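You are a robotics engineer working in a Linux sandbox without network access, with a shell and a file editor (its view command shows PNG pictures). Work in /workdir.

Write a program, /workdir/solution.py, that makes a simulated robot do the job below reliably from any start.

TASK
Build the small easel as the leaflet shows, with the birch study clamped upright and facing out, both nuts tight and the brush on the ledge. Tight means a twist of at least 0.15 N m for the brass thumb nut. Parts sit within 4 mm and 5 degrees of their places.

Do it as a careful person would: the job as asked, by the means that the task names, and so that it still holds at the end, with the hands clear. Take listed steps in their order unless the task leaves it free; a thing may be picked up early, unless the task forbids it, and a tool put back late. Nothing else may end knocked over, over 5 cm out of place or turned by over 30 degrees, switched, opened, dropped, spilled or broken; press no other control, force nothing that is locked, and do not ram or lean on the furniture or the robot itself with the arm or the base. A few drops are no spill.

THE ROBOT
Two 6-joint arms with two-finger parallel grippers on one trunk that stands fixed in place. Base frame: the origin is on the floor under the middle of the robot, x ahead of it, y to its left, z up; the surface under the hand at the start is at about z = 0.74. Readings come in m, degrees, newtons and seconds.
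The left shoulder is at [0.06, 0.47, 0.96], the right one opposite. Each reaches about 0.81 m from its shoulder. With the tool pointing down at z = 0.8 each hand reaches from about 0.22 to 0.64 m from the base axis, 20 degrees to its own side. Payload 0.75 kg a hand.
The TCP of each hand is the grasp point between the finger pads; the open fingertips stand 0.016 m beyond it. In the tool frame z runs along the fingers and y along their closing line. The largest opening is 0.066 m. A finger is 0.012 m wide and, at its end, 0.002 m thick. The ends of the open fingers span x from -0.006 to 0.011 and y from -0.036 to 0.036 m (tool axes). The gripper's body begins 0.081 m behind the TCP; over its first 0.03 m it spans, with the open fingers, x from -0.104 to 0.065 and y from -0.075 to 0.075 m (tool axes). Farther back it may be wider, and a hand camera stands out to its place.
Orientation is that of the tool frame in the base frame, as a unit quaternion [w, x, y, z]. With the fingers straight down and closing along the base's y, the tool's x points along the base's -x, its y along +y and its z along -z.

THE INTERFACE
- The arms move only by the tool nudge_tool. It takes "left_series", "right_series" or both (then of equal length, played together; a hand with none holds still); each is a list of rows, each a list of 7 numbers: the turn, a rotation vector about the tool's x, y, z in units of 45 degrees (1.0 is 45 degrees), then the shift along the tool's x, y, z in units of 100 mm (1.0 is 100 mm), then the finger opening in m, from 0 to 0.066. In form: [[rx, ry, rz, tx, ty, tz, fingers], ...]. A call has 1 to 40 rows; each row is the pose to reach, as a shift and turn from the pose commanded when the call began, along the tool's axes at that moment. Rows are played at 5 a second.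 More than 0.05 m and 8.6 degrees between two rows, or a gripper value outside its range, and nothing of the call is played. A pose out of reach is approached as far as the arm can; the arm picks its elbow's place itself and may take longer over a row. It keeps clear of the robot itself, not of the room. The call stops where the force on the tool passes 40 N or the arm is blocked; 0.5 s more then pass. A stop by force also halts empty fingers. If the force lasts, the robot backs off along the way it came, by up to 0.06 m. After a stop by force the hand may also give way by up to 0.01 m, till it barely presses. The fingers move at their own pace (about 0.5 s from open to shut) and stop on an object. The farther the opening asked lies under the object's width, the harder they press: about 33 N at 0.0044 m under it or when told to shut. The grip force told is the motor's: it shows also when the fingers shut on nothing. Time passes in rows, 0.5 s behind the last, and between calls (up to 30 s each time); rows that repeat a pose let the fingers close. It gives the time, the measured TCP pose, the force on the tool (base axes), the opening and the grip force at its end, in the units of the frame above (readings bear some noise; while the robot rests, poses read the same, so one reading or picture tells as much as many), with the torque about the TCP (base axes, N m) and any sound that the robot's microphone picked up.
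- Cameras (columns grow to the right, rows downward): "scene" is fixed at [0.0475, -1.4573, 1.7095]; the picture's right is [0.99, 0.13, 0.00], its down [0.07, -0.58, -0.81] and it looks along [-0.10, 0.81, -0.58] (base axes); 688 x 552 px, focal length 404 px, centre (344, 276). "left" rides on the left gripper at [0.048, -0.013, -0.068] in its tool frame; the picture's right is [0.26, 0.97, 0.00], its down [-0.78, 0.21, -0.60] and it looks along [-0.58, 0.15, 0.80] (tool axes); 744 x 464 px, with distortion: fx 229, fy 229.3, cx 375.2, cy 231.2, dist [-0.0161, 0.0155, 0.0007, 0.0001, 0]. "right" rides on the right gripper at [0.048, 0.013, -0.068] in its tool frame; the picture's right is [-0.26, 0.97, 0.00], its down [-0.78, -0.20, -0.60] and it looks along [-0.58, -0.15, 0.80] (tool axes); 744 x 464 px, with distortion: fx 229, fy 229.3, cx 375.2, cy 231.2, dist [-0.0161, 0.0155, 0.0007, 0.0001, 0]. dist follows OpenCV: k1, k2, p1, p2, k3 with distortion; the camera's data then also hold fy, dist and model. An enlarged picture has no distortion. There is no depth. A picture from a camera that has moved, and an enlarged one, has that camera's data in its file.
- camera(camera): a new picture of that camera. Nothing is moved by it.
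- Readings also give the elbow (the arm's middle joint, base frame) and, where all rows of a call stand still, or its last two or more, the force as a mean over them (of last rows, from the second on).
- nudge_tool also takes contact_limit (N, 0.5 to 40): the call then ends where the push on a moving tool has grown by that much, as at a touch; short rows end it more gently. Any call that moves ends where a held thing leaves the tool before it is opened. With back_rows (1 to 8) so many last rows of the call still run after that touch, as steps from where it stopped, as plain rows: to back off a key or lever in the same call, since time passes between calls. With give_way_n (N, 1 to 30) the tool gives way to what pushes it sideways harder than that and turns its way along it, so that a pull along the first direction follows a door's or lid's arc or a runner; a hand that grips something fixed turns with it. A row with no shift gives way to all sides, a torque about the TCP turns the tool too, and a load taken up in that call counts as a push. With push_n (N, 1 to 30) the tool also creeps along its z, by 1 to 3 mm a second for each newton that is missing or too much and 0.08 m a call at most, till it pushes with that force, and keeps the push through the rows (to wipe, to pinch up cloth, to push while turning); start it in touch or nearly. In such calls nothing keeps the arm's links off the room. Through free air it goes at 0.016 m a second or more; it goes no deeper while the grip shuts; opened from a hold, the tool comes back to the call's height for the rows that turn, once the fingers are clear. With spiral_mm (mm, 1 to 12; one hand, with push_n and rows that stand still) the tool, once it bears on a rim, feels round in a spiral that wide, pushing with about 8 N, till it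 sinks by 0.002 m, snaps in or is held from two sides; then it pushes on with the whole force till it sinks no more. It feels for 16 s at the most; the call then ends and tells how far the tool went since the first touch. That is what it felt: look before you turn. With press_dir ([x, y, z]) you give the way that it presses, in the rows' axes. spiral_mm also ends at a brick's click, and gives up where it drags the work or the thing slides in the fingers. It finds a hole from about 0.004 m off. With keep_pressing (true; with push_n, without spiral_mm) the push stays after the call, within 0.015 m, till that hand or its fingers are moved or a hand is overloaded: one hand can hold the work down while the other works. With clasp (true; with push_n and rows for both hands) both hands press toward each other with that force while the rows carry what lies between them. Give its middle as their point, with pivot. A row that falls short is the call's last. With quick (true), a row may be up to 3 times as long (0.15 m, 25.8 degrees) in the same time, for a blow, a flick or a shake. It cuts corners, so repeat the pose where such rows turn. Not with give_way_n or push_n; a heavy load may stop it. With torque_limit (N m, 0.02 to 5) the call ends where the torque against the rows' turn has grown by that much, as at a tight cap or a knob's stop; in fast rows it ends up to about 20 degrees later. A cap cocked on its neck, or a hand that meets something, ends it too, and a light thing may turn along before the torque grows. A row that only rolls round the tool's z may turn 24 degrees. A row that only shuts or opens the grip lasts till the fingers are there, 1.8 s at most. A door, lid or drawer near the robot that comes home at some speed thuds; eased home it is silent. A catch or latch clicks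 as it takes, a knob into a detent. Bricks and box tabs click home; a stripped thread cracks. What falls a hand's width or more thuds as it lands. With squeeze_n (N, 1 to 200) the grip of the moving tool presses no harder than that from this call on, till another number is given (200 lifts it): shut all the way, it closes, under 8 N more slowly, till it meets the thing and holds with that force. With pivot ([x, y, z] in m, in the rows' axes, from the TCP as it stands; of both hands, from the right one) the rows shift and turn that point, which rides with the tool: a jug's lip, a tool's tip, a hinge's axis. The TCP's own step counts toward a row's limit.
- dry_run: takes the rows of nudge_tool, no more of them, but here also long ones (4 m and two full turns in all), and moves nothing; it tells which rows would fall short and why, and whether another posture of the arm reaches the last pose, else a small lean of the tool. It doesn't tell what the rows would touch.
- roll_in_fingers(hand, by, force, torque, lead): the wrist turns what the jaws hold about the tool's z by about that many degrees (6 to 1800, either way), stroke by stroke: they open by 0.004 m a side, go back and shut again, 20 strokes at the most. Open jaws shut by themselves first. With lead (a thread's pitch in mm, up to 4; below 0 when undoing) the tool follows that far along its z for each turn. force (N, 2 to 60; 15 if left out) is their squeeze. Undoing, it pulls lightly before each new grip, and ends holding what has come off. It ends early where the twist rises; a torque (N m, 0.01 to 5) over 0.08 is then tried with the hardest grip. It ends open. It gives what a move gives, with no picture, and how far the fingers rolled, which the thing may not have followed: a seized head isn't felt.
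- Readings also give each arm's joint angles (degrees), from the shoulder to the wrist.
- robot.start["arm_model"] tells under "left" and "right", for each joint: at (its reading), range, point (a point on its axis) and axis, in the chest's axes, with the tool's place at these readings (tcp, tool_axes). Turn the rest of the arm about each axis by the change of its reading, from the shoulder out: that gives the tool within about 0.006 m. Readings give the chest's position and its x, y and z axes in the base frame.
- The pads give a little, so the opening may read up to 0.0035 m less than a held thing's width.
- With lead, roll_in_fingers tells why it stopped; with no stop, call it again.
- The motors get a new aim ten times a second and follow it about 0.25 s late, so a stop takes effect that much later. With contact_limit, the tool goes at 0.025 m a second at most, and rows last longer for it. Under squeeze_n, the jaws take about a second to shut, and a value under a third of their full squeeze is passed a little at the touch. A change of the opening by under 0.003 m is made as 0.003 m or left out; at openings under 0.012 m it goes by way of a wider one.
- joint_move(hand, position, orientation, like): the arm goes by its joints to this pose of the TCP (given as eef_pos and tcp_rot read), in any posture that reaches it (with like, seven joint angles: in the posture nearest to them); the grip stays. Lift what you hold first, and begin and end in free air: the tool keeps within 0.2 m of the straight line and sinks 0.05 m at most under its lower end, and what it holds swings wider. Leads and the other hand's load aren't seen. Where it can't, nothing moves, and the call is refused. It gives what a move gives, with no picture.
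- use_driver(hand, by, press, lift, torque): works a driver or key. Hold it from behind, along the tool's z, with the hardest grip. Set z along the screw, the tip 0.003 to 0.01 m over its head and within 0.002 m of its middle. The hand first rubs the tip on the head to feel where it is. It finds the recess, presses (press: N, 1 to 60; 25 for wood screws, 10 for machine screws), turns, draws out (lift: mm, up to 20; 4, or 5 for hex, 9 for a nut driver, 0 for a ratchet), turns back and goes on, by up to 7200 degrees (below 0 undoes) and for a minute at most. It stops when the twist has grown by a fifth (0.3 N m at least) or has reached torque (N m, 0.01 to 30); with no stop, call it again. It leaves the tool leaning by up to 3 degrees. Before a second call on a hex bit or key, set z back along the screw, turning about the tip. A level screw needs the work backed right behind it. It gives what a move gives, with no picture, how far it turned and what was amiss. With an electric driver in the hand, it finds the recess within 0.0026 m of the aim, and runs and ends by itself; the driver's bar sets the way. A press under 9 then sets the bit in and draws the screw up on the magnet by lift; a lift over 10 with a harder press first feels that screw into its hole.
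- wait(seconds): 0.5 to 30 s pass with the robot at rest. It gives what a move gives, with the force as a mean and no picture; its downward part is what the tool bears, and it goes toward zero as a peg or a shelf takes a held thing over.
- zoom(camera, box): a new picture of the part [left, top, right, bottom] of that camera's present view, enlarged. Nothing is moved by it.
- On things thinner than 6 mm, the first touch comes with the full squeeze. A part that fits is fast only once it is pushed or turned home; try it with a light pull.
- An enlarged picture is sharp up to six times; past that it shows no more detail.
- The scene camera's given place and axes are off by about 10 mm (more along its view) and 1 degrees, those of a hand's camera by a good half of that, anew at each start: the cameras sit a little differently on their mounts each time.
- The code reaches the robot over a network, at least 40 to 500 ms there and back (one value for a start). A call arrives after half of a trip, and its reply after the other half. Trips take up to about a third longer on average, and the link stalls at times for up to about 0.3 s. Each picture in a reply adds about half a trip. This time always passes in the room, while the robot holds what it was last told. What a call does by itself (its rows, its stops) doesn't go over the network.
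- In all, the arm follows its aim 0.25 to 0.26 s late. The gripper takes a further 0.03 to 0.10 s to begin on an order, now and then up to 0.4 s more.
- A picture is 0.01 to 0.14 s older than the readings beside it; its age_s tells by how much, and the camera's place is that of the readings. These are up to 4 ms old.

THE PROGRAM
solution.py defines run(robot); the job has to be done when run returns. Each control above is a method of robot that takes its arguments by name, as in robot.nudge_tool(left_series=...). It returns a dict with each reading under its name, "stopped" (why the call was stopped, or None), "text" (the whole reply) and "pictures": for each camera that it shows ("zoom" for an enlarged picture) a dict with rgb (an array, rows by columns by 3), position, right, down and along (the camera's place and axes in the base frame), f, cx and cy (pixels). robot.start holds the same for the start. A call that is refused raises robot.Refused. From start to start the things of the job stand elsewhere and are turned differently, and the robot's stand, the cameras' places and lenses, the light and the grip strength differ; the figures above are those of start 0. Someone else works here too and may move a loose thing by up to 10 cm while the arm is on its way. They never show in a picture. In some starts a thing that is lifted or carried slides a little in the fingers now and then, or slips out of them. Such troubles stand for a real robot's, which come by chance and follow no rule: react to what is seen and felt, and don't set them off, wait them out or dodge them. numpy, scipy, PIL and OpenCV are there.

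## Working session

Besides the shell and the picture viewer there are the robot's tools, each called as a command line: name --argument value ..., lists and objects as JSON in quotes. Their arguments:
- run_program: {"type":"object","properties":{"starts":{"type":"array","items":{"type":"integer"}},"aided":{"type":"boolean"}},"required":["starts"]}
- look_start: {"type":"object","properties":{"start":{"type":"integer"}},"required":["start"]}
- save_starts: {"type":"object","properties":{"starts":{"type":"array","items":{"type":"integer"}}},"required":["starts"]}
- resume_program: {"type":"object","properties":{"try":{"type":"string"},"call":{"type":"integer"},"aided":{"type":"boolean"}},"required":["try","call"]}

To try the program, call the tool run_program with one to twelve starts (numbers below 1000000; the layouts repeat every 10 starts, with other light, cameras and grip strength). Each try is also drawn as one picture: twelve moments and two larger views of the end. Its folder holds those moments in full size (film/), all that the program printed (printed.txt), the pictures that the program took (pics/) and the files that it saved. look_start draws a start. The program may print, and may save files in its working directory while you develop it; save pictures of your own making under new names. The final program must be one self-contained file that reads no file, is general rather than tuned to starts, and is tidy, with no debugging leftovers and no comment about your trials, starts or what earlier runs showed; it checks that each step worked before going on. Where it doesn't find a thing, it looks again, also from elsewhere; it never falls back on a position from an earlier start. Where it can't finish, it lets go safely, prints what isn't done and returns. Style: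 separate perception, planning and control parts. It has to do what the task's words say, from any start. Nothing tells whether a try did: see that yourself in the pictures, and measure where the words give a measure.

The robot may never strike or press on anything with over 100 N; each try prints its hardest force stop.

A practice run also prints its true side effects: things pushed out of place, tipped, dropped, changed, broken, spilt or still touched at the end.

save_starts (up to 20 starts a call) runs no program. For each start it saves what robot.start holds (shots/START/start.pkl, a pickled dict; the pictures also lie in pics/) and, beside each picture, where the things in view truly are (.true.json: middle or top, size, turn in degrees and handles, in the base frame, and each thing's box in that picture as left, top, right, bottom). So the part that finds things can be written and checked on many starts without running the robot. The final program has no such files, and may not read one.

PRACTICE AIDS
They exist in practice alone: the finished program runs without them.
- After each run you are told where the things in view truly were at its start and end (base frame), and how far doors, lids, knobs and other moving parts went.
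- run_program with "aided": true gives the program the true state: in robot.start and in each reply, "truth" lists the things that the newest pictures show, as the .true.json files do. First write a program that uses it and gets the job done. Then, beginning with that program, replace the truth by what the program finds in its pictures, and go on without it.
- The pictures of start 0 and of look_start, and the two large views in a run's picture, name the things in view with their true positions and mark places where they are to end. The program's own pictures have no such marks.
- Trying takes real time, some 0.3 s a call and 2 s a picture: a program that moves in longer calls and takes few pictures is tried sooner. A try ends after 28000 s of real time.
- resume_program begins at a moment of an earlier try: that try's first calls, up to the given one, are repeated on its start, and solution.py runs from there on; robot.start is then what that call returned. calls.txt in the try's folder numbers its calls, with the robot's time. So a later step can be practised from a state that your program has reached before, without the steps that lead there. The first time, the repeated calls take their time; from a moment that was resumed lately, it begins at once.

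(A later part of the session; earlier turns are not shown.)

```bash
cd /workdir; cat src/a_*.py src/b_*.py src/d_*.py
```

```text
import collections
import contextlib
import copy
import functools
import itertools

import cv2
import numpy as np
from scipy.sparse import coo_matrix
from scipy.sparse.csgraph import dijkstra
from scipy.spatial import cKDTree
from scipy.spatial.transform import Rotation

# ============================================================================
# GEOMETRY. Lengths are in metres and angles in degrees. A pose is a 4 x 4
# matrix. A twist is (shift, rotation vector in radians) in the pose's own axes.
# ============================================================================

EX, EY, EZ = np.eye(3)


def unit(v):
    v = np.asarray(v, float)
    return v / np.maximum(np.linalg.norm(v, axis=-1, keepdims=True), 1e-12)


def shift(x=0.0, y=0.0, z=0.0):
    m = np.eye(4)
    m[:3, 3] = x, y, z
    return m


def pose(rotation, position):
    m = np.eye(4)
    m[:3, :3], m[:3, 3] = rotation[:3, :3], position
    return m


def skew(v):
    return np.array([[0, -v[2], v[1]], [v[2], 0, -v[0]], [-v[1], v[0], 0.0]])


def turn(vector):
    """The pose that turns by a rotation vector."""
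    m = np.eye(4)
    m[:3, :3] = cv2.Rodrigues(np.radians(np.asarray(vector, float)))[0]
    return m


def rx(angle):
    return turn(EX * angle)


def ry(angle):
    return turn(EY * angle)


def rz(angle):
    return turn(EZ * angle)


def turn_of(m):
    """The rotation vector of a pose."""
    return Rotation.from_matrix(m[:3, :3]).as_rotvec(degrees=True)


def inv(m):
    return np.linalg.inv(m)


def apply(m, points):
    return np.asarray(points, float) @ m[:3, :3].T + m[:3, 3]


def apply_each(stack, point):
    return stack[..., :3, :3] @ point + stack[..., :3, 3]


def from_twist(twist):
    return pose(turn(np.degrees(twist[3:])), twist[:3])


def to_twist(m):
    return np.r_[m[:3, 3], np.radians(turn_of(m))]


def adjoint(m):
    """Carries a twist from the axes of m into those of its parent."""
    a = np.zeros((6, 6))
    a[:3, :3] = a[3:, 3:] = m[:3, :3]
    a[:3, 3:] = skew(m[:3, 3]) @ m[:3, :3]
    return a


def poses(rotations, positions):
    """A stack of poses."""
    m = np.tile(np.eye(4), (len(rotations), 1, 1))
    m[:, :3, :3], m[:, :3, 3] = rotations, positions
    return m


def spread(millimetres, degrees):
    """Covariance of a twist from standard deviations (one or three of each)."""
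    return np.diag(np.r_[np.ones(3) * millimetres / 1000, np.radians(np.ones(3) * degrees)] ** 2)


def angle_between(a, b):
    return float(np.degrees(np.arccos(np.clip(unit(a) @ unit(b), -1, 1))))


def apart(a, b):
    """Distance and angle between two poses."""
    cosine = (np.trace(a[:3, :3].T @ b[:3, :3]) - 1) / 2
    return float(np.linalg.norm(a[:3, 3] - b[:3, 3])), float(np.degrees(np.arccos(np.clip(cosine, -1, 1))))


def blend(a, b, share):
    """The pose part of the way from a to b."""
    return pose(a @ turn(turn_of(inv(a) @ b) * share), a[:3, 3] + (b - a)[:3, 3] * share)


def heading(m):
    return float(np.degrees(np.arctan2(m[1, 0], m[0, 0])))


def wrap(angle):
    return (angle + 180.0) % 360.0 - 180.0


# ============================================================================
# SHAPES of the easel's parts and of the robot's hand
# ============================================================================


class Shape:
    """Convex solids, and points along their edges. Builders take millimetres."""

    def __init__(self, material, pitch=1.5):
        self.material, self.pitch = material, pitch / 1000
        self.solids, self.rows, self.frames, self.halves = [], [], [], []

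    def line(self, frame, a, b, first, second, radius=0.0, side=0, slack=0.12):
        """An edge between two faces' normals, or one side (1 or -1) of a round rod."""
        a, b = apply(frame, np.array([a, b]) / 1000)
        first, second = np.array([first, second]) @ frame[:3, :3].T
        count = max(1, int(np.linalg.norm(b - a) / self.pitch - 0.5))
        inset = 0 if side else radius / 1000 * (first + second) / (1 + first @ second)
        points = a - inset + (b - a) * ((np.arange(count) + 1.0) / (count + 1))[:, None]
        facts = np.r_[unit(b - a), first, second, radius / 1000, side, (slack + 0.12 * radius * (not side)) / 1000]
        self.rows.append(np.c_[points, np.tile(facts, (count, 1)), np.arange(count)])

    def solid(self, frame, corners, normals, inset):
        """Adds a solid that hides what lies behind it, and the block round it that can collide."""
        low, high = corners.min(axis=0) / 1000, corners.max(axis=0) / 1000
        self.frames.append(frame @ shift(*(low + high) / 2))
        self.halves.append((high - low) / 2)
        corners, normals = apply(frame, corners / 1000), np.vstack([normals, -EZ, EZ]) @ frame[:3, :3].T
        planes = np.c_[normals, (corners @ normals.T).max(axis=0) - inset / 1000]
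        self.solids.append((planes, self.frames[-1][:3, 3], np.linalg.norm(self.halves[-1])))

    def loft(self, sections, frame=np.eye(4), radius=0.3, edges=True, slack=0.12, ends=(True, True)):
        """A convex solid through rectangles (z, x0, x1, y0, y1)."""
        rings = np.array([[(x0, y0, z), (x1, y0, z), (x1, y1, z), (x0, y1, z)] for z, x0, x1, y0, y1 in sections], float)
        faces = unit(np.cross(np.roll(rings, -1, axis=1)[:-1] - rings[:-1], rings[1:] - rings[:-1]))
        self.solid(frame, rings.reshape(-1, 3), faces.reshape(-1, 3), 0.25 + 0.45 * radius)
        if edges:
            layers = np.vstack([[[-EZ] * 4], faces, [[EZ] * 4]])
            for level, ring in enumerate(rings):
                for k in range(4):
                    if (level == 0 and ends[0]) or (level == len(rings) - 1 and ends[1]):
                        self.line(frame, ring[k], ring[(k + 1) % 4], layers[level, k], layers[level + 1, k], radius, 0, slack)
                    if level:
                        self.line(frame, rings[level - 1, k], ring[k], layers[level, k], layers[level, k - 1], radius, 0, slack)
        return self

    def box(self, x, y, z, **options):
        return self.loft([(z[0], *x, *y), (z[1], *x, *y)], **options)

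    def rim(self, outline, z, up, frame=np.eye(4), hole=True, slack=0.12, bevel=0.0):
        """The rim of a hole, or of a disc, in a face that looks up (1) or down (-1). Beyond a bevel the same stuff shows."""
        start = len(self.rows)
        for a, b in zip(outline, np.roll(outline, -1, axis=0)):
            wall = unit([b[1] - a[1], a[0] - b[0], 0]) * (-1 if hole else 1)
            self.line(frame, [*a, z], [*b, z], EZ * up, unit(wall + EZ * up * bevel), slack=slack)
        if len(outline) > 4:
            arcs = np.array_split(np.vstack(self.rows[start:]), 4)
            self.rows[start:] = [np.c_[arc[:, :-1], np.arange(len(arc))] for arc in arcs]
        return self

    def rod(self, profile, frame=np.eye(4), edges=True, slack=0.15):
        """A round solid through circles (z, radius)."""
        around = np.c_[circle(1, 12), np.zeros(12)]
        for (z0, r0), (z1, r1) in zip(profile, profile[1:]):
            self.solid(frame, np.vstack([around * min(r0, r1) + EZ * z for z in (z0, z1)]), around, 0.3 + 0.05 * min(r0, r1))
            for side in (1, -1) if edges else ():
                self.line(frame, (0, 0, z0), (0, 0, z1), EX, EY, r0, side, slack)
                row = self.rows[-1]
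                row[:, 12] = np.linspace(r0, r1, len(row) + 2)[1:-1] / 1000
        return self

    def done(self):
        """Drops the edge points at which two solids join, and packs the rest."""
        rows = np.vstack(self.rows) if self.rows else np.zeros((0, 16))
        edge = np.repeat(np.arange(len(self.rows)), [len(row) for row in self.rows]).astype(int)
        keep = np.ones(len(rows), bool)
        for out, back in ((rows[:, 6:9], rows[:, 9:12]), (rows[:, 9:12], rows[:, 6:9])):
            probe = rows[:, :3] + out * (rows[:, 12:13] + 0.0015) - back * 0.001
            for planes, _, _ in self.solids:
                inside = (probe @ planes[:, :3].T < planes[:, 3]).all(axis=1)
                own = ((rows[:, :3] - (out + back) * 0.001) @ planes[:, :3].T < planes[:, 3]).all(axis=1)
                keep &= ~inside | own | (rows[:, 13] != 0)
        self.frames, self.halves = np.array(self.frames), np.array(self.halves)
        signs = np.array(list(itertools.product((-1, 1), repeat=3)))
        self.corners = np.array([apply(frame, signs * half) for frame, half in zip(self.frames, self.halves)])
        low, high = self.corners.min(axis=(0, 1)), self.corners.max(axis=(0, 1))
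        self.centre, self.size = (low + high) / 2, high - low
        rows, self.edge = rows[keep], edge[keep]
        self.point, self.direction, self.first, self.second = np.split(rows[:, :12], 4, axis=1)
        self.radius, self.side, self.slack, self.rank = rows[:, 12], rows[:, 13], rows[:, 14], rows[:, 15].astype(int)
        return self

    def spread(self, millimetres, degrees, axes=np.eye(4)):
        """Covariance of a twist that is given about the shape's centre, in the axes of a rotation."""
        carry = adjoint(pose(axes, self.centre))
        return carry @ spread(millimetres, degrees) @ carry.T

    def solids_at(self, place, grow=0.0):
        result = []
        for planes, centre, radius in self.solids:
            normals = planes[:, :3] @ place[:3, :3].T
            result.append((np.c_[normals, planes[:, 3] + normals @ place[:3, 3] + grow], apply(place, centre), radius + 2 * grow))
        return result

    def contour(self, eye):
        """Seen from eye: the edge points, their outward sides, which are silhouettes, which show."""
        sight = unit(eye - self.point)
        first, second = (np.einsum("ij,ij->i", sight, normal) for normal in (self.first, self.second))
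        round_rod = self.side != 0
        against_air = (np.minimum(first, second) < 0.03) | round_rod
        across, middle = unit(np.cross(sight, self.direction)), unit(self.first + self.second)
        sign = np.where(round_rod, self.side, np.sign(np.einsum("ij,ij->i", across, middle)))
        outward = np.where(against_air[:, None], across * sign[:, None], middle)
        seen = (np.maximum(first, second) > 0.08) | round_rod
        seen &= np.abs(np.einsum("ij,ij->i", sight, self.direction)) < 0.97
        if self.material in ("finger", "board"):
            seen &= against_air
        return self.point + outward * self.radius[:, None], outward, against_air, seen


def rectangle(x, y, half_x, half_y):
    return np.array([(-1, -1), (1, -1), (1, 1), (-1, 1)]) * (half_x, half_y) + (x, y)


def circle(radius, count, y=0.0):
    angles = np.arange(count) * 2 * np.pi / count
    return np.c_[np.cos(angles) * radius, np.sin(angles) * radius + y]


def span(half, middle=0.0):
    return middle - half, middle + half


# ============================================================================
# KINEMATICS of one arm: waist, shoulder, elbow, forearm roll, wrist, tool roll
# ============================================================================

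UPPER_ARM, UPPER_ARM_KINK = float(np.hypot(0.3, 0.06)), float(np.degrees(np.arctan2(0.06, 0.3)))
FOREARM, HAND = 0.3, 0.1998
LOWEST = np.array([-110, -70, 22, -167, 12, -168.0])
HIGHEST = np.array([110, 67.5, 150, 167, 119, 168.0])
JOINT_AXIS = [2, 1, 1, 2, 1, 2]
MASSES = [(0.0, 0, 0, 0), (0.8, 0.01, 0, 0.21), (0.35, 0, 0, 0.1), (0.4, 0, 0, 0.25), (0.12, 0, 0, 0.04), (0.7, -0.012, 0, 0.105)]


def spin(axis, angles):
    """Rotation matrices about a coordinate axis."""
    cos, sin = np.cos(np.radians(angles)), np.sin(np.radians(angles))
    i, j = (axis + 1) % 3, (axis + 2) % 3
    m = np.zeros(np.shape(angles) + (3, 3))
    m[..., axis, axis], m[..., i, i], m[..., j, j], m[..., j, i], m[..., i, j] = 1, cos, cos, sin, -sin
    return m


class Linkage:
    """Angles and poses may be stacked along leading axes."""

    def __init__(self, root):
        self.root = root

    def frames(self, angles):
        """The poses of the six links, each on its joint's axis, and of the TCP."""
        angles = np.asarray(angles, float)
        frames = np.tile(np.eye(4), angles.shape[:-1] + (7, 1, 1))
        rotation, position = self.root[:3, :3], self.root[:3, 3]
        for k, reach in enumerate([(0, 0, 0), (0.06, 0, 0.3), (0, 0, 0), (0, 0, FOREARM), (0, 0, 0), (0, 0, HAND)]):
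            rotation = rotation @ spin(JOINT_AXIS[k], angles[..., k])
            frames[..., k, :3, :3], frames[..., k, :3, 3] = rotation, position
            position = position + rotation @ reach
        frames[..., 6, :3, :3], frames[..., 6, :3, 3] = rotation, position
        return frames

    def tool(self, angles):
        return self.frames(angles)[..., 6, :, :]

    def jacobian(self, angles):
        """The tool's twist for one radian of each joint."""
        frames = self.frames(angles)
        axes, back = frames[np.arange(6), :3, JOINT_AXIS], frames[6, :3, :3].T
        return np.vstack([back @ np.cross(axes, frames[6, :3, 3] - frames[:6, :3, 3]).T, back @ axes.T])

    def weight(self, angles, load=0.0, middle=np.zeros(3)):
        """The torque on each joint, in N m, of the links' weight and of a load with its middle in the tool's axes."""
        frames, masses = self.frames(angles), np.vstack([MASSES, np.r_[load, middle]])
        pulls = np.outer(-9.8 * masses[:, 0], EZ)
        centres = np.einsum("kij,kj->ki", frames[:, :3, :3], masses[:, 1:]) + frames[:, :3, 3]
        moments, forces = (np.cumsum(part[::-1], axis=0)[:0:-1] for part in (np.cross(centres, pulls), pulls))
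        return ((moments - np.cross(frames[:6, :3, 3], forces)) * frames[np.arange(6), :3, JOINT_AXIS]).sum(axis=1)

    def solve(self, tools):
        """The angles that give each pose; not-a-number where it is out of reach."""
        tools = inv(self.root) @ tools
        wrist = tools[..., :3, 3] - tools[..., :3, 2] * HAND
        far = np.linalg.norm(wrist, axis=-1)
        with np.errstate(invalid="ignore"):
            slope = np.degrees(np.arccos(wrist[..., 2] / far))
            lift = np.degrees(np.arccos((UPPER_ARM ** 2 + far ** 2 - FOREARM ** 2) / (2 * UPPER_ARM * far)))
            drop = np.degrees(np.arccos((FOREARM ** 2 + far ** 2 - UPPER_ARM ** 2) / (2 * FOREARM * far)))
        waist = np.degrees(np.arctan2(wrist[..., 1], wrist[..., 0]))
        rest = np.swapaxes(spin(2, waist) @ spin(1, slope + drop), -1, -2) @ tools[..., :3, :3]
        hand = [np.arctan2(rest[..., 1, 2], rest[..., 0, 2]), np.arccos(np.clip(rest[..., 2, 2], -1, 1)),
                np.arctan2(rest[..., 2, 1], -rest[..., 2, 0])]
        angles = np.stack([waist, slope - lift - UPPER_ARM_KINK, drop + lift + UPPER_ARM_KINK, *np.degrees(hand)], axis=-1)
        return np.where(np.all((angles > LOWEST) & (angles < HIGHEST), axis=-1, keepdims=True), angles, np.nan)


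ARM = Linkage(np.eye(4))


def strain(angles):
    """A cost that grows towards the joints' limits and is infinite out of reach."""
    room = np.minimum(angles - LOWEST, HIGHEST - angles) / [20, 15, 25, 30, 20, 25]
    return np.nan_to_num((np.clip(1 - room, 0, 1) ** 2).sum(axis=-1), nan=np.inf)
```

```bash
cd /workdir; cat src/i_*.py src/j_*.py
```

```text
# ============================================================================
# PLANNING 1: keeping clear of things. A body is a shape with its pose.
# ============================================================================

PATH_GAP, WORK_GAP, FAR = 0.014, 0.0015, 0.045
LEVERS = np.array([0.6, 0.6, 0.45, 0.2, 0.25, 0.15]) * np.pi / 180
ROBOT_AND_TABLE = solid_boxes(
    ((-400, 200), span(620), (-260, -120)), ((-100, 50), span(80), (-120, 1100)), ((200, 1500), span(1500), (-320, -220)),
    *(((-40, 150), span(90, y), (-120, -75)) for y in (470, -470)))
BEYOND_BOARD = solid_boxes(
    ((230, 600), span(900), (-11, 110)), ((280, 600), span(900), (100, 300)),
    *((span(250), span(300, y), (-11, 55)) for y in (730, -730)))


def separation(frames, halves, other_frames, other_halves):
    """For pairs of boxes a lower bound of their distance; below zero where they overlap."""
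    back = np.swapaxes(frames[..., :3, :3], -1, -2)
    turned = back @ other_frames[..., :3, :3]
    offset = (back @ (other_frames[..., :3, 3:] - frames[..., :3, 3:]))
    size, mine, theirs = np.abs(turned), halves[..., :, None], other_halves[..., None, :]
    own_faces = np.abs(offset) - mine - (size * theirs).sum(axis=-1, keepdims=True)
    other_faces = np.abs((turned * offset).sum(axis=-2, keepdims=True)) - theirs - (size * mine).sum(axis=-2, keepdims=True)
    a, b = [1, 2, 0], [2, 0, 1]
    edges = np.abs(offset[..., b, :] * turned[..., a, :] - offset[..., a, :] * turned[..., b, :])
    edges -= mine[..., a, :] * size[..., b, :] + mine[..., b, :] * size[..., a, :]
    edges -= theirs[..., a] * size[..., b] + theirs[..., b] * size[..., a]
    edges = np.where(size < 0.999, edges / np.sqrt(np.maximum(1 - size ** 2, 1e-4)), -1)
    return np.maximum.reduce([part.max(axis=(-1, -2)) for part in (own_faces, other_faces, edges)])


class Obstacles:
    """The blocks of some bodies that stand still."""

    def __init__(self, bodies):
        self.frames = np.concatenate([place @ shape.frames for shape, place in bodies])
        self.halves = np.concatenate([shape.halves for shape, _ in bodies])
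        self.low, self.high = self.bounds(self.frames, self.halves)

    @staticmethod
    def bounds(frames, halves):
        extent = (np.abs(frames[..., :3, :3]) * halves[..., None, :]).sum(axis=-1)
        return frames[..., :3, 3] - extent, frames[..., :3, 3] + extent

    def gaps(self, frames, halves, far=FAR):
        """For each row of moving blocks, the least distance to an obstacle, up to far."""
        low, high = self.bounds(frames, halves)
        low, high, result = low - far, high + far, np.full(len(frames), far)
        row, fixed = np.nonzero(np.all((low.min(axis=1)[:, None] < self.high) & (high.max(axis=1)[:, None] > self.low), axis=-1))
        pair, block = np.nonzero(np.all((low[row] < self.high[fixed, None]) & (high[row] > self.low[fixed, None]), axis=-1))
        row, fixed = row[pair], fixed[pair]
        np.minimum.at(result, row, separation(frames[row, block], halves[block], self.frames[fixed], self.halves[fixed]))
        return result

    def gaps_of(self, shape, places, far=FAR):
        return self.gaps(places[:, None] @ shape.frames, shape.halves, far)

    def hand_gaps(self, side, tools, openings, far=FAR):
        """The least distance of a hand for each of its poses."""
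        hand, fingers = HANDS[side], finger_blocks(0)
        slid = np.tile(fingers.frames, (len(tools), 1, 1, 1))
        slid[..., 1, 3] += np.sign(fingers.frames[:, 1, 3]) * np.reshape(openings, (-1, 1)) / 2
        frames = np.concatenate([tools[:, None] @ hand.frames, tools[:, None] @ slid], axis=1)
        return self.gaps(frames, np.vstack([hand.halves + 0.003, fingers.halves]), far)


def arm_bodies(linkage, side, angles, opening):
    frames = linkage.frames(angles)
    return [(LINKS[1], frames[1]), (LINKS[2], frames[2]), (HANDS[side], frames[6]), (finger_blocks(round(1000 * opening)), frames[6])]


class Space:
    """The room that one arm has among some bodies. Its load is a shape with its pose in the tool's axes."""

    def __init__(self, linkage, side, bodies, load=None):
        self.linkage, self.side, self.load, self.obstacles = linkage, side, load, Obstacles(bodies)

    def gaps(self, angles, openings, far=FAR):
        """The least distance of the arm and its load for each posture."""
        openings, result = np.broadcast_to(openings, len(angles)), [np.zeros(0)]
        for start in range(0, len(angles), 200):
            frames, around = self.linkage.frames(angles[start:start + 200]), self.obstacles
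            links = np.concatenate([frames[:, k, None] @ shape.frames for k, shape in LINKS.items()], axis=1)
            sizes = np.vstack([shape.halves for shape in LINKS.values()])
            gaps = [around.hand_gaps(self.side, frames[:, 6], openings[start:start + 200], far), around.gaps(links, sizes + 0.008, far)]
            outer, outer_sizes = HANDS[self.side].frames[-1:], HANDS[self.side].halves[-1:]
            if self.load:
                shape, place = self.load
                gaps.append(around.gaps_of(shape, frames[:, 6] @ place, far))
                outer, outer_sizes = np.vstack([outer, place @ shape.frames]), np.vstack([outer_sizes, shape.halves + 0.012])
            own = separation((frames[:, 6, None] @ outer)[:, :, None], outer_sizes[:, None], links[:, None], sizes[None])
            result.append(np.minimum.reduce(gaps + [own.min(axis=(1, 2)) + 0.008]))
        return np.concatenate(result)

    def cost_along(self, lines, openings, gap, most=3000):
        """The cost of moving the tool along each line of poses: infinite where it cannot, or not with such a gap."""
        angles = self.linkage.solve(lines)
        cost = strain(angles).max(axis=1)
        cost[np.nan_to_num(np.abs(np.diff(angles, axis=1))).max(axis=(1, 2)) > 25] = np.inf
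        cost[np.argsort(cost)[most:]] = np.inf
        least, openings = np.full(len(lines), 0.01), np.broadcast_to(openings, len(lines))
        for k in range(lines.shape[1]):
            alive = np.flatnonzero(np.isfinite(cost) & (least > gap))
            least[alive] = np.minimum(least[alive], self.gaps(angles[alive, k], openings[alive], 0.01))
        return np.where(least > gap, cost + 0.002 / np.maximum(least, WORK_GAP) + 800 * np.maximum(WORK_GAP - least, 0) - 0.2, np.inf)

    def route(self, start, goal, opening, rng):
        """Closely spaced postures from start to goal with their gaps, or None."""
        ends = np.array([start, goal])
        end_gaps = self.gaps(ends, opening)

        def needed(gap, angles):
            """Near a tight end less of a gap will do."""
            return np.minimum((end_gaps - 0.0015 + 0.1 * np.maximum(np.abs(angles[:, None] - ends) @ LEVERS - 0.04, 0)).min(axis=1), gap)

        def leg(gap, a, b):
            path = np.linspace(a, b, 2 + int(np.abs(b - a) @ LEVERS / 0.014))
            gaps = self.gaps(path, opening)
            return path, gaps, gaps - needed(gap, path)

        legs = self.search(ends, functools.partial(leg, PATH_GAP))
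        for width, gap in zip((0.6, 1, 1.5, 1, 2.2), PATH_GAP * np.array([1, 1, 1, 0.6, 0.6])):
            if legs:
                break
            nodes = start + (goal - start) * np.clip(rng.uniform(-0.4, 1.4, (170, 1)), 0, 1)
            nodes += rng.normal((0, -8, 0, 0, 0, 0), (10, 12, 14, 20, 18, 20), (170, 6)) * width * rng.uniform(0.2, 1, (170, 1))
            nodes = np.vstack([np.clip(nodes, LOWEST, HIGHEST), self.retreats(ends, rng)])
            legs = self.search(np.vstack([ends, nodes[self.gaps(nodes, opening) > 1.3 * needed(gap, nodes)]]), functools.partial(leg, gap))
        return legs and tuple(np.concatenate(part) for part in zip(*legs))[:2]

    def retreats(self, ends, rng, count=70):
        """Postures in which the tool has risen or drawn back from one of the ends, without turning."""
        tools = self.linkage.tool(ends)[rng.integers(0, 2, count)]
        ways = np.where(rng.random((count, 1)) < 0.5, EZ, -tools[:, :3, 2]) + rng.normal(size=(count, 3)) * rng.choice((0, 0.5, 1.5), (count, 1))
        tools[:, :3, 3] += unit(ways) * rng.uniform(0.02, 0.14, (count, 1))
        angles = self.linkage.solve(tools)
        return angles[np.isfinite(angles).all(axis=1)]

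    @staticmethod
    def search(nodes, leg):
        """A short chain of free legs from the first node to the second, or None. Legs near a spot that was blocked grow dearer."""
        points, tried = nodes * LEVERS, {}
        squares = ((points[:, None] - points) ** 2).sum(axis=-1) + 1e-9
        lengths = np.sqrt(squares) + 0.3 * squares + 0.02
        while len(tried) < 100:
            before, chain = dijkstra(lengths, indices=1, return_predecessors=True)[1], [0]
            while chain[-1] > 1 or len(chain) == 1:
                chain.append(before[chain[-1]])
            if chain[-1] < 0:
                break
            pairs = list(zip(chain, chain[1:]))
            for a, b in pairs:
                path, _, spare = tried[a, b] = tried.get((a, b)) or leg(nodes[a], nodes[b])
                if spare.min() < 0:
                    near = ((points - path[spare.argmin()] * LEVERS) ** 2).sum(axis=1)
                    along = np.clip((squares + near[:, None] - near) / (2 * squares), 0, 1)
                    passing = (1 - along) * near[:, None] + along * near - along * (1 - along) * squares
                    lengths += (lengths > 0) * 0.15 * np.exp(-passing / 0.04 ** 2)
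                    lengths[a, b] = lengths[b, a] = 0
                    break
            else:
                return [tried[pair] for pair in pairs]
        return None


# ============================================================================
# PLANNING 2: where each part goes, and the ways to hold it
# ============================================================================

# seats: poses in the sockets' axes. gates: the heights over its seat at which the part meets a hole or a post.
# tips: where along its y it does so. leeway: how far off they may be. drop: the height at which it is let go.
# top: the height at which it is brought in. alike: moves from the seat that will do as well. mass: in kilograms.
Fitting = collections.namedtuple("Fitting", "seats gates tips leeway drop top alike mass")
HALF_TURNS, BOTH_POSTS = [np.eye(4), rz(180)], (POST_GAP, -POST_GAP)
ALONG_GROOVE = [shift(y=y) for y in (0, -0.04, -0.05, -0.06, -0.07)]
FITTINGS_OF = {
    "upright": Fitting([shift(0, y, -SOCKET_DEPTH) for y in BOTH_POSTS], [SOCKET_DEPTH], [0], 0.002, 0, 0.055, HALF_TURNS, 0.04),
    "ledge": Fitting([np.eye(4)], [0.201, 0.175], BOTH_POSTS, 0.0028, 0, 0.226, [np.eye(4)], 0.11),
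    "mast": Fitting([shift(z=-SOCKET_DEPTH)], [SOCKET_DEPTH + 0.0135], [0], 0.0028, 0, 0.0685, HALF_TURNS, 0.05),
    "study": Fitting([shift(-0.0148, 0, 0.0135)], [0.007], (0.06, -0.02), 0.0016, 0, 0.032, ALONG_GROOVE, 0.16),
    "clamp": Fitting([shift(z=0.1385)], [0.0815], [0], 0.0028, 0, 0.1065, HALF_TURNS, 0.035),
    "rail": Fitting([shift(z=0.175)], [0.045, 0.026], BOTH_POSTS, 0.0018, 0, 0.07, HALF_TURNS, 0.045),
    "nut": Fitting([shift(0, y, 0.189) for y in BOTH_POSTS], [0.005], [0], 0.0014, 0.007, 0.03, [rz(a) for a in range(0, 360, 15)], 0.05),
    "brush": Fitting([shift(-0.0305, 0, 0.0189)], [0.008], BOTH_POSTS, 0.002, 0.016, 0.049, [ry(a) for a in range(0, 360, 10)], 0.01),
}
STAND_OFF, LIFT = 0.05, 0.055
NUT_PINCH = PINCH * [0.5, 1, 1]


def opening_for(width):
    return np.minimum(width + np.where(width < 0.011, 0.008, 0.013), FULLY_OPEN)


class Grasps:
    """Poses of the tool in a part's axes, the part's width between the fingers, and a cost for each."""

    def __init__(self, poses, widths, costs):
        self.poses, self.widths, self.costs = np.array(poses), np.array(widths), np.array(costs)
        self.openings = opening_for(self.widths)

    def __len__(self):
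        return len(self.poses)

    def __getitem__(self, index):
        index = np.atleast_1d(index)
        return Grasps(self.poses[index], self.widths[index], self.costs[index])

    def best(self, costs, count):
        """The cheapest, at these further costs."""
        total = self.costs + costs
        order = np.argsort(total, kind="stable")[:min(count, np.isfinite(total).sum())]
        return Grasps(self.poses[order], self.widths[order], total[order])

    def varied(self, count):
        """The indices of the first few that differ clearly from one another."""
        points, free, chosen = apply_each(self.poses, PINCH), np.ones(len(self), bool), []
        while free.any() and len(chosen) < count:
            chosen.append(free.argmax())
            alike = np.einsum("nij,ij->nj", self.poses[:, :3, 1:3], self.poses[chosen[-1], :3, 1:3]).min(axis=1) > 0.8
            free &= ~alike | (np.linalg.norm(points - points[chosen[-1]], axis=1) > 0.015)
        return chosen

    def twists(self, part, places):
        """For each grasp and place, the torque in N m with which the part's weight tries to swing it between the fingers."""
        levers = np.cross(self.poses[:, :3, 1], SHAPES[part].centre - apply_each(self.poses, PINCH))
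        return np.abs(levers @ places[:, 2, :3].T) * 9.8 * FITTINGS_OF[part].mass


def pinches(closing, width, points, step=15, cost=0.0, skews=(0,), pinch=PINCH):
    """Grasps from all round a closing line, either way up. Width and points are in millimetres."""
    across = unit(np.cross(closing, EX if abs(closing[2]) > 0.9 else EZ))
    first = pose(np.c_[across, closing, np.cross(across, closing)], (0, 0, 0))
    return [(shift(*np.array(point) / 1000) @ first @ ry(angle) @ rx(slant) @ flip @ shift(*-pinch), width / 1000, cost + (slant / 9) ** 2)
            for point in points for angle in np.arange(0, 360, step) for slant in skews for flip in HALF_TURNS]


def grasp_table(part):
    if part in ("upright", "mast"):
        points = [(0, 0, z) for z in range(45, 200 if part == "upright" else 240, 20)]
        return pinches(EX, 16, points) + pinches(EY, 18, points)
    if part == "ledge":
        return (pinches(EX, 58, [(-13.85, y, 7.5) for y in (0, 35, -35, 70, -70, 90, -90, 96, -96)], 7.5)
                + pinches(EZ, 20.5, [(-30, 0, 10.25)], cost=1) + pinches(EZ, 13.5, [(6, 35, 6.75), (6, -35, 6.75)], cost=1))
    if part == "study":
        return pinches(EX, 12, [(0, y, z) for y in (0, -15, -30, -45) for z in (70, 95, 112)], 10, skews=(0, 5, -5, 10, -10))
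    if part == "clamp":
        return pinches(EY, 50, [(0, 0, 9)], 7.5) + pinches(EX, 56, [(0, 0, 9)], 7.5, cost=0.3)
    if part == "rail":
        return (pinches(EX, 30, [(0, y, 7.5) for y in (0, 25, -25, 50, -50, 78, -78)], 10)
                + pinches(EZ, 14, [(0, 35, 7), (0, -35, 7)], cost=1))
    if part == "nut":
        return [grasp for a in range(0, 180, 10) for deeper, cost in ((0.0027, 0), (0.0003, 0.25))
                for grasp in pinches(rz(a)[:3, 0], 1000 * NUT_WIDTH, [(0, 0, 10.7)], 7.5, cost, pinch=NUT_PINCH - deeper * EZ)]
    return [grasp for a in range(0, 180, 30) for grasp in pinches(ry(a)[:3, 0], 10.6, [(0, 0, 0)], pinch=PINCH - 0.0015 * EZ)]


def drag_table(part):
    """The study is dragged by an upright edge, the base by a foot."""
    if part == "study":
        return [grasp for z in (35, 50, 65, 90) for grasp in pinches(EX, 12, [(0, -83.5, z), (0, 83.5, z)], 10, abs(z - 55) / 100)]
    return [(tool, width, 8 * abs(x) / 1000 + tool[2, 2] ** 2)
            for x in range(-84, 50, 12) for tool, width, _ in pinches(EY, 24, [(x, -107, 13), (x, 107, 13)], 10)]


@functools.lru_cache(maxsize=None)
def grasps_of(part, dragged=False):
    """The grasps in which the open hand clears the part. For lifting, those near its middle are the cheapest."""
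    grasps, itself = Grasps(*zip(*(drag_table if dragged else grasp_table)(part))), Obstacles([(SHAPES[part], np.eye(4))])
    gaps = [itself.hand_gaps(side, grasps.poses @ shift(z=-back), grasps.openings, 0.003) for side, back in zip(SIDES, (0, 0.025))]
    twists = 0 if dragged else np.linalg.norm(grasps.twists(part, np.array([np.eye(4), rx(90), ry(90)])), axis=1)
    return grasps.best(np.where(np.min(gaps, axis=0) > 0.001, twists / 0.1, np.inf), len(grasps))


def hold_of(name, tool):
    """The tool's pose in a part's axes once the part hangs in the fingers, which turn the study flat between them."""
    about, askew = shift(*apply(tool, PINCH)), np.degrees(np.cross(tool[:3, 1], EX * np.sign(tool[0, 1])))
    return about @ turn(askew) @ inv(about) @ tool if name == "study" else tool


def awkwardness(name, grasps):
    """A cost for seating a part in each of some grasps. A nut must be held from above, so that the tool's roll turns it.
    A level hand on the clamp, and a hand that holds the rail from below, come close to the study's corner."""
    tilts = np.degrees(np.arccos(np.clip(-grasps.poses[:, 2, 2], -1, 1)))
    if kind(name) == "nut":
        return np.where((tilts < 12) & (np.linalg.norm(grasps.poses[:, :2, 3], axis=1) < 0.005), (tilts / 5) ** 2, np.inf)
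    return 2.5 * ramp(tilts, *{"clamp": (72, 88), "rail": (95, 115)}.get(name, (180, 181)))


def lines_of(places, grasps, lift):
    """For each place and grasp the tool's poses: from the top of the lift down to the grasp, and back from it."""
    tools = places[None, :, None] @ grasps.poses[:, None, None]
    count = 1 + int(np.ceil(np.linalg.norm(lift) / 0.025))
    back = np.clip(np.linalg.norm(lift) or STAND_OFF, STAND_OFF / 2, STAND_OFF)
    raised = np.array([shift(*lift * share) for share in np.linspace(1, 0, count)]) @ tools
    backed = tools @ np.array([shift(z=-back * share) for share in (0.5, 1)])
    return np.concatenate([raised, backed], axis=2)
```

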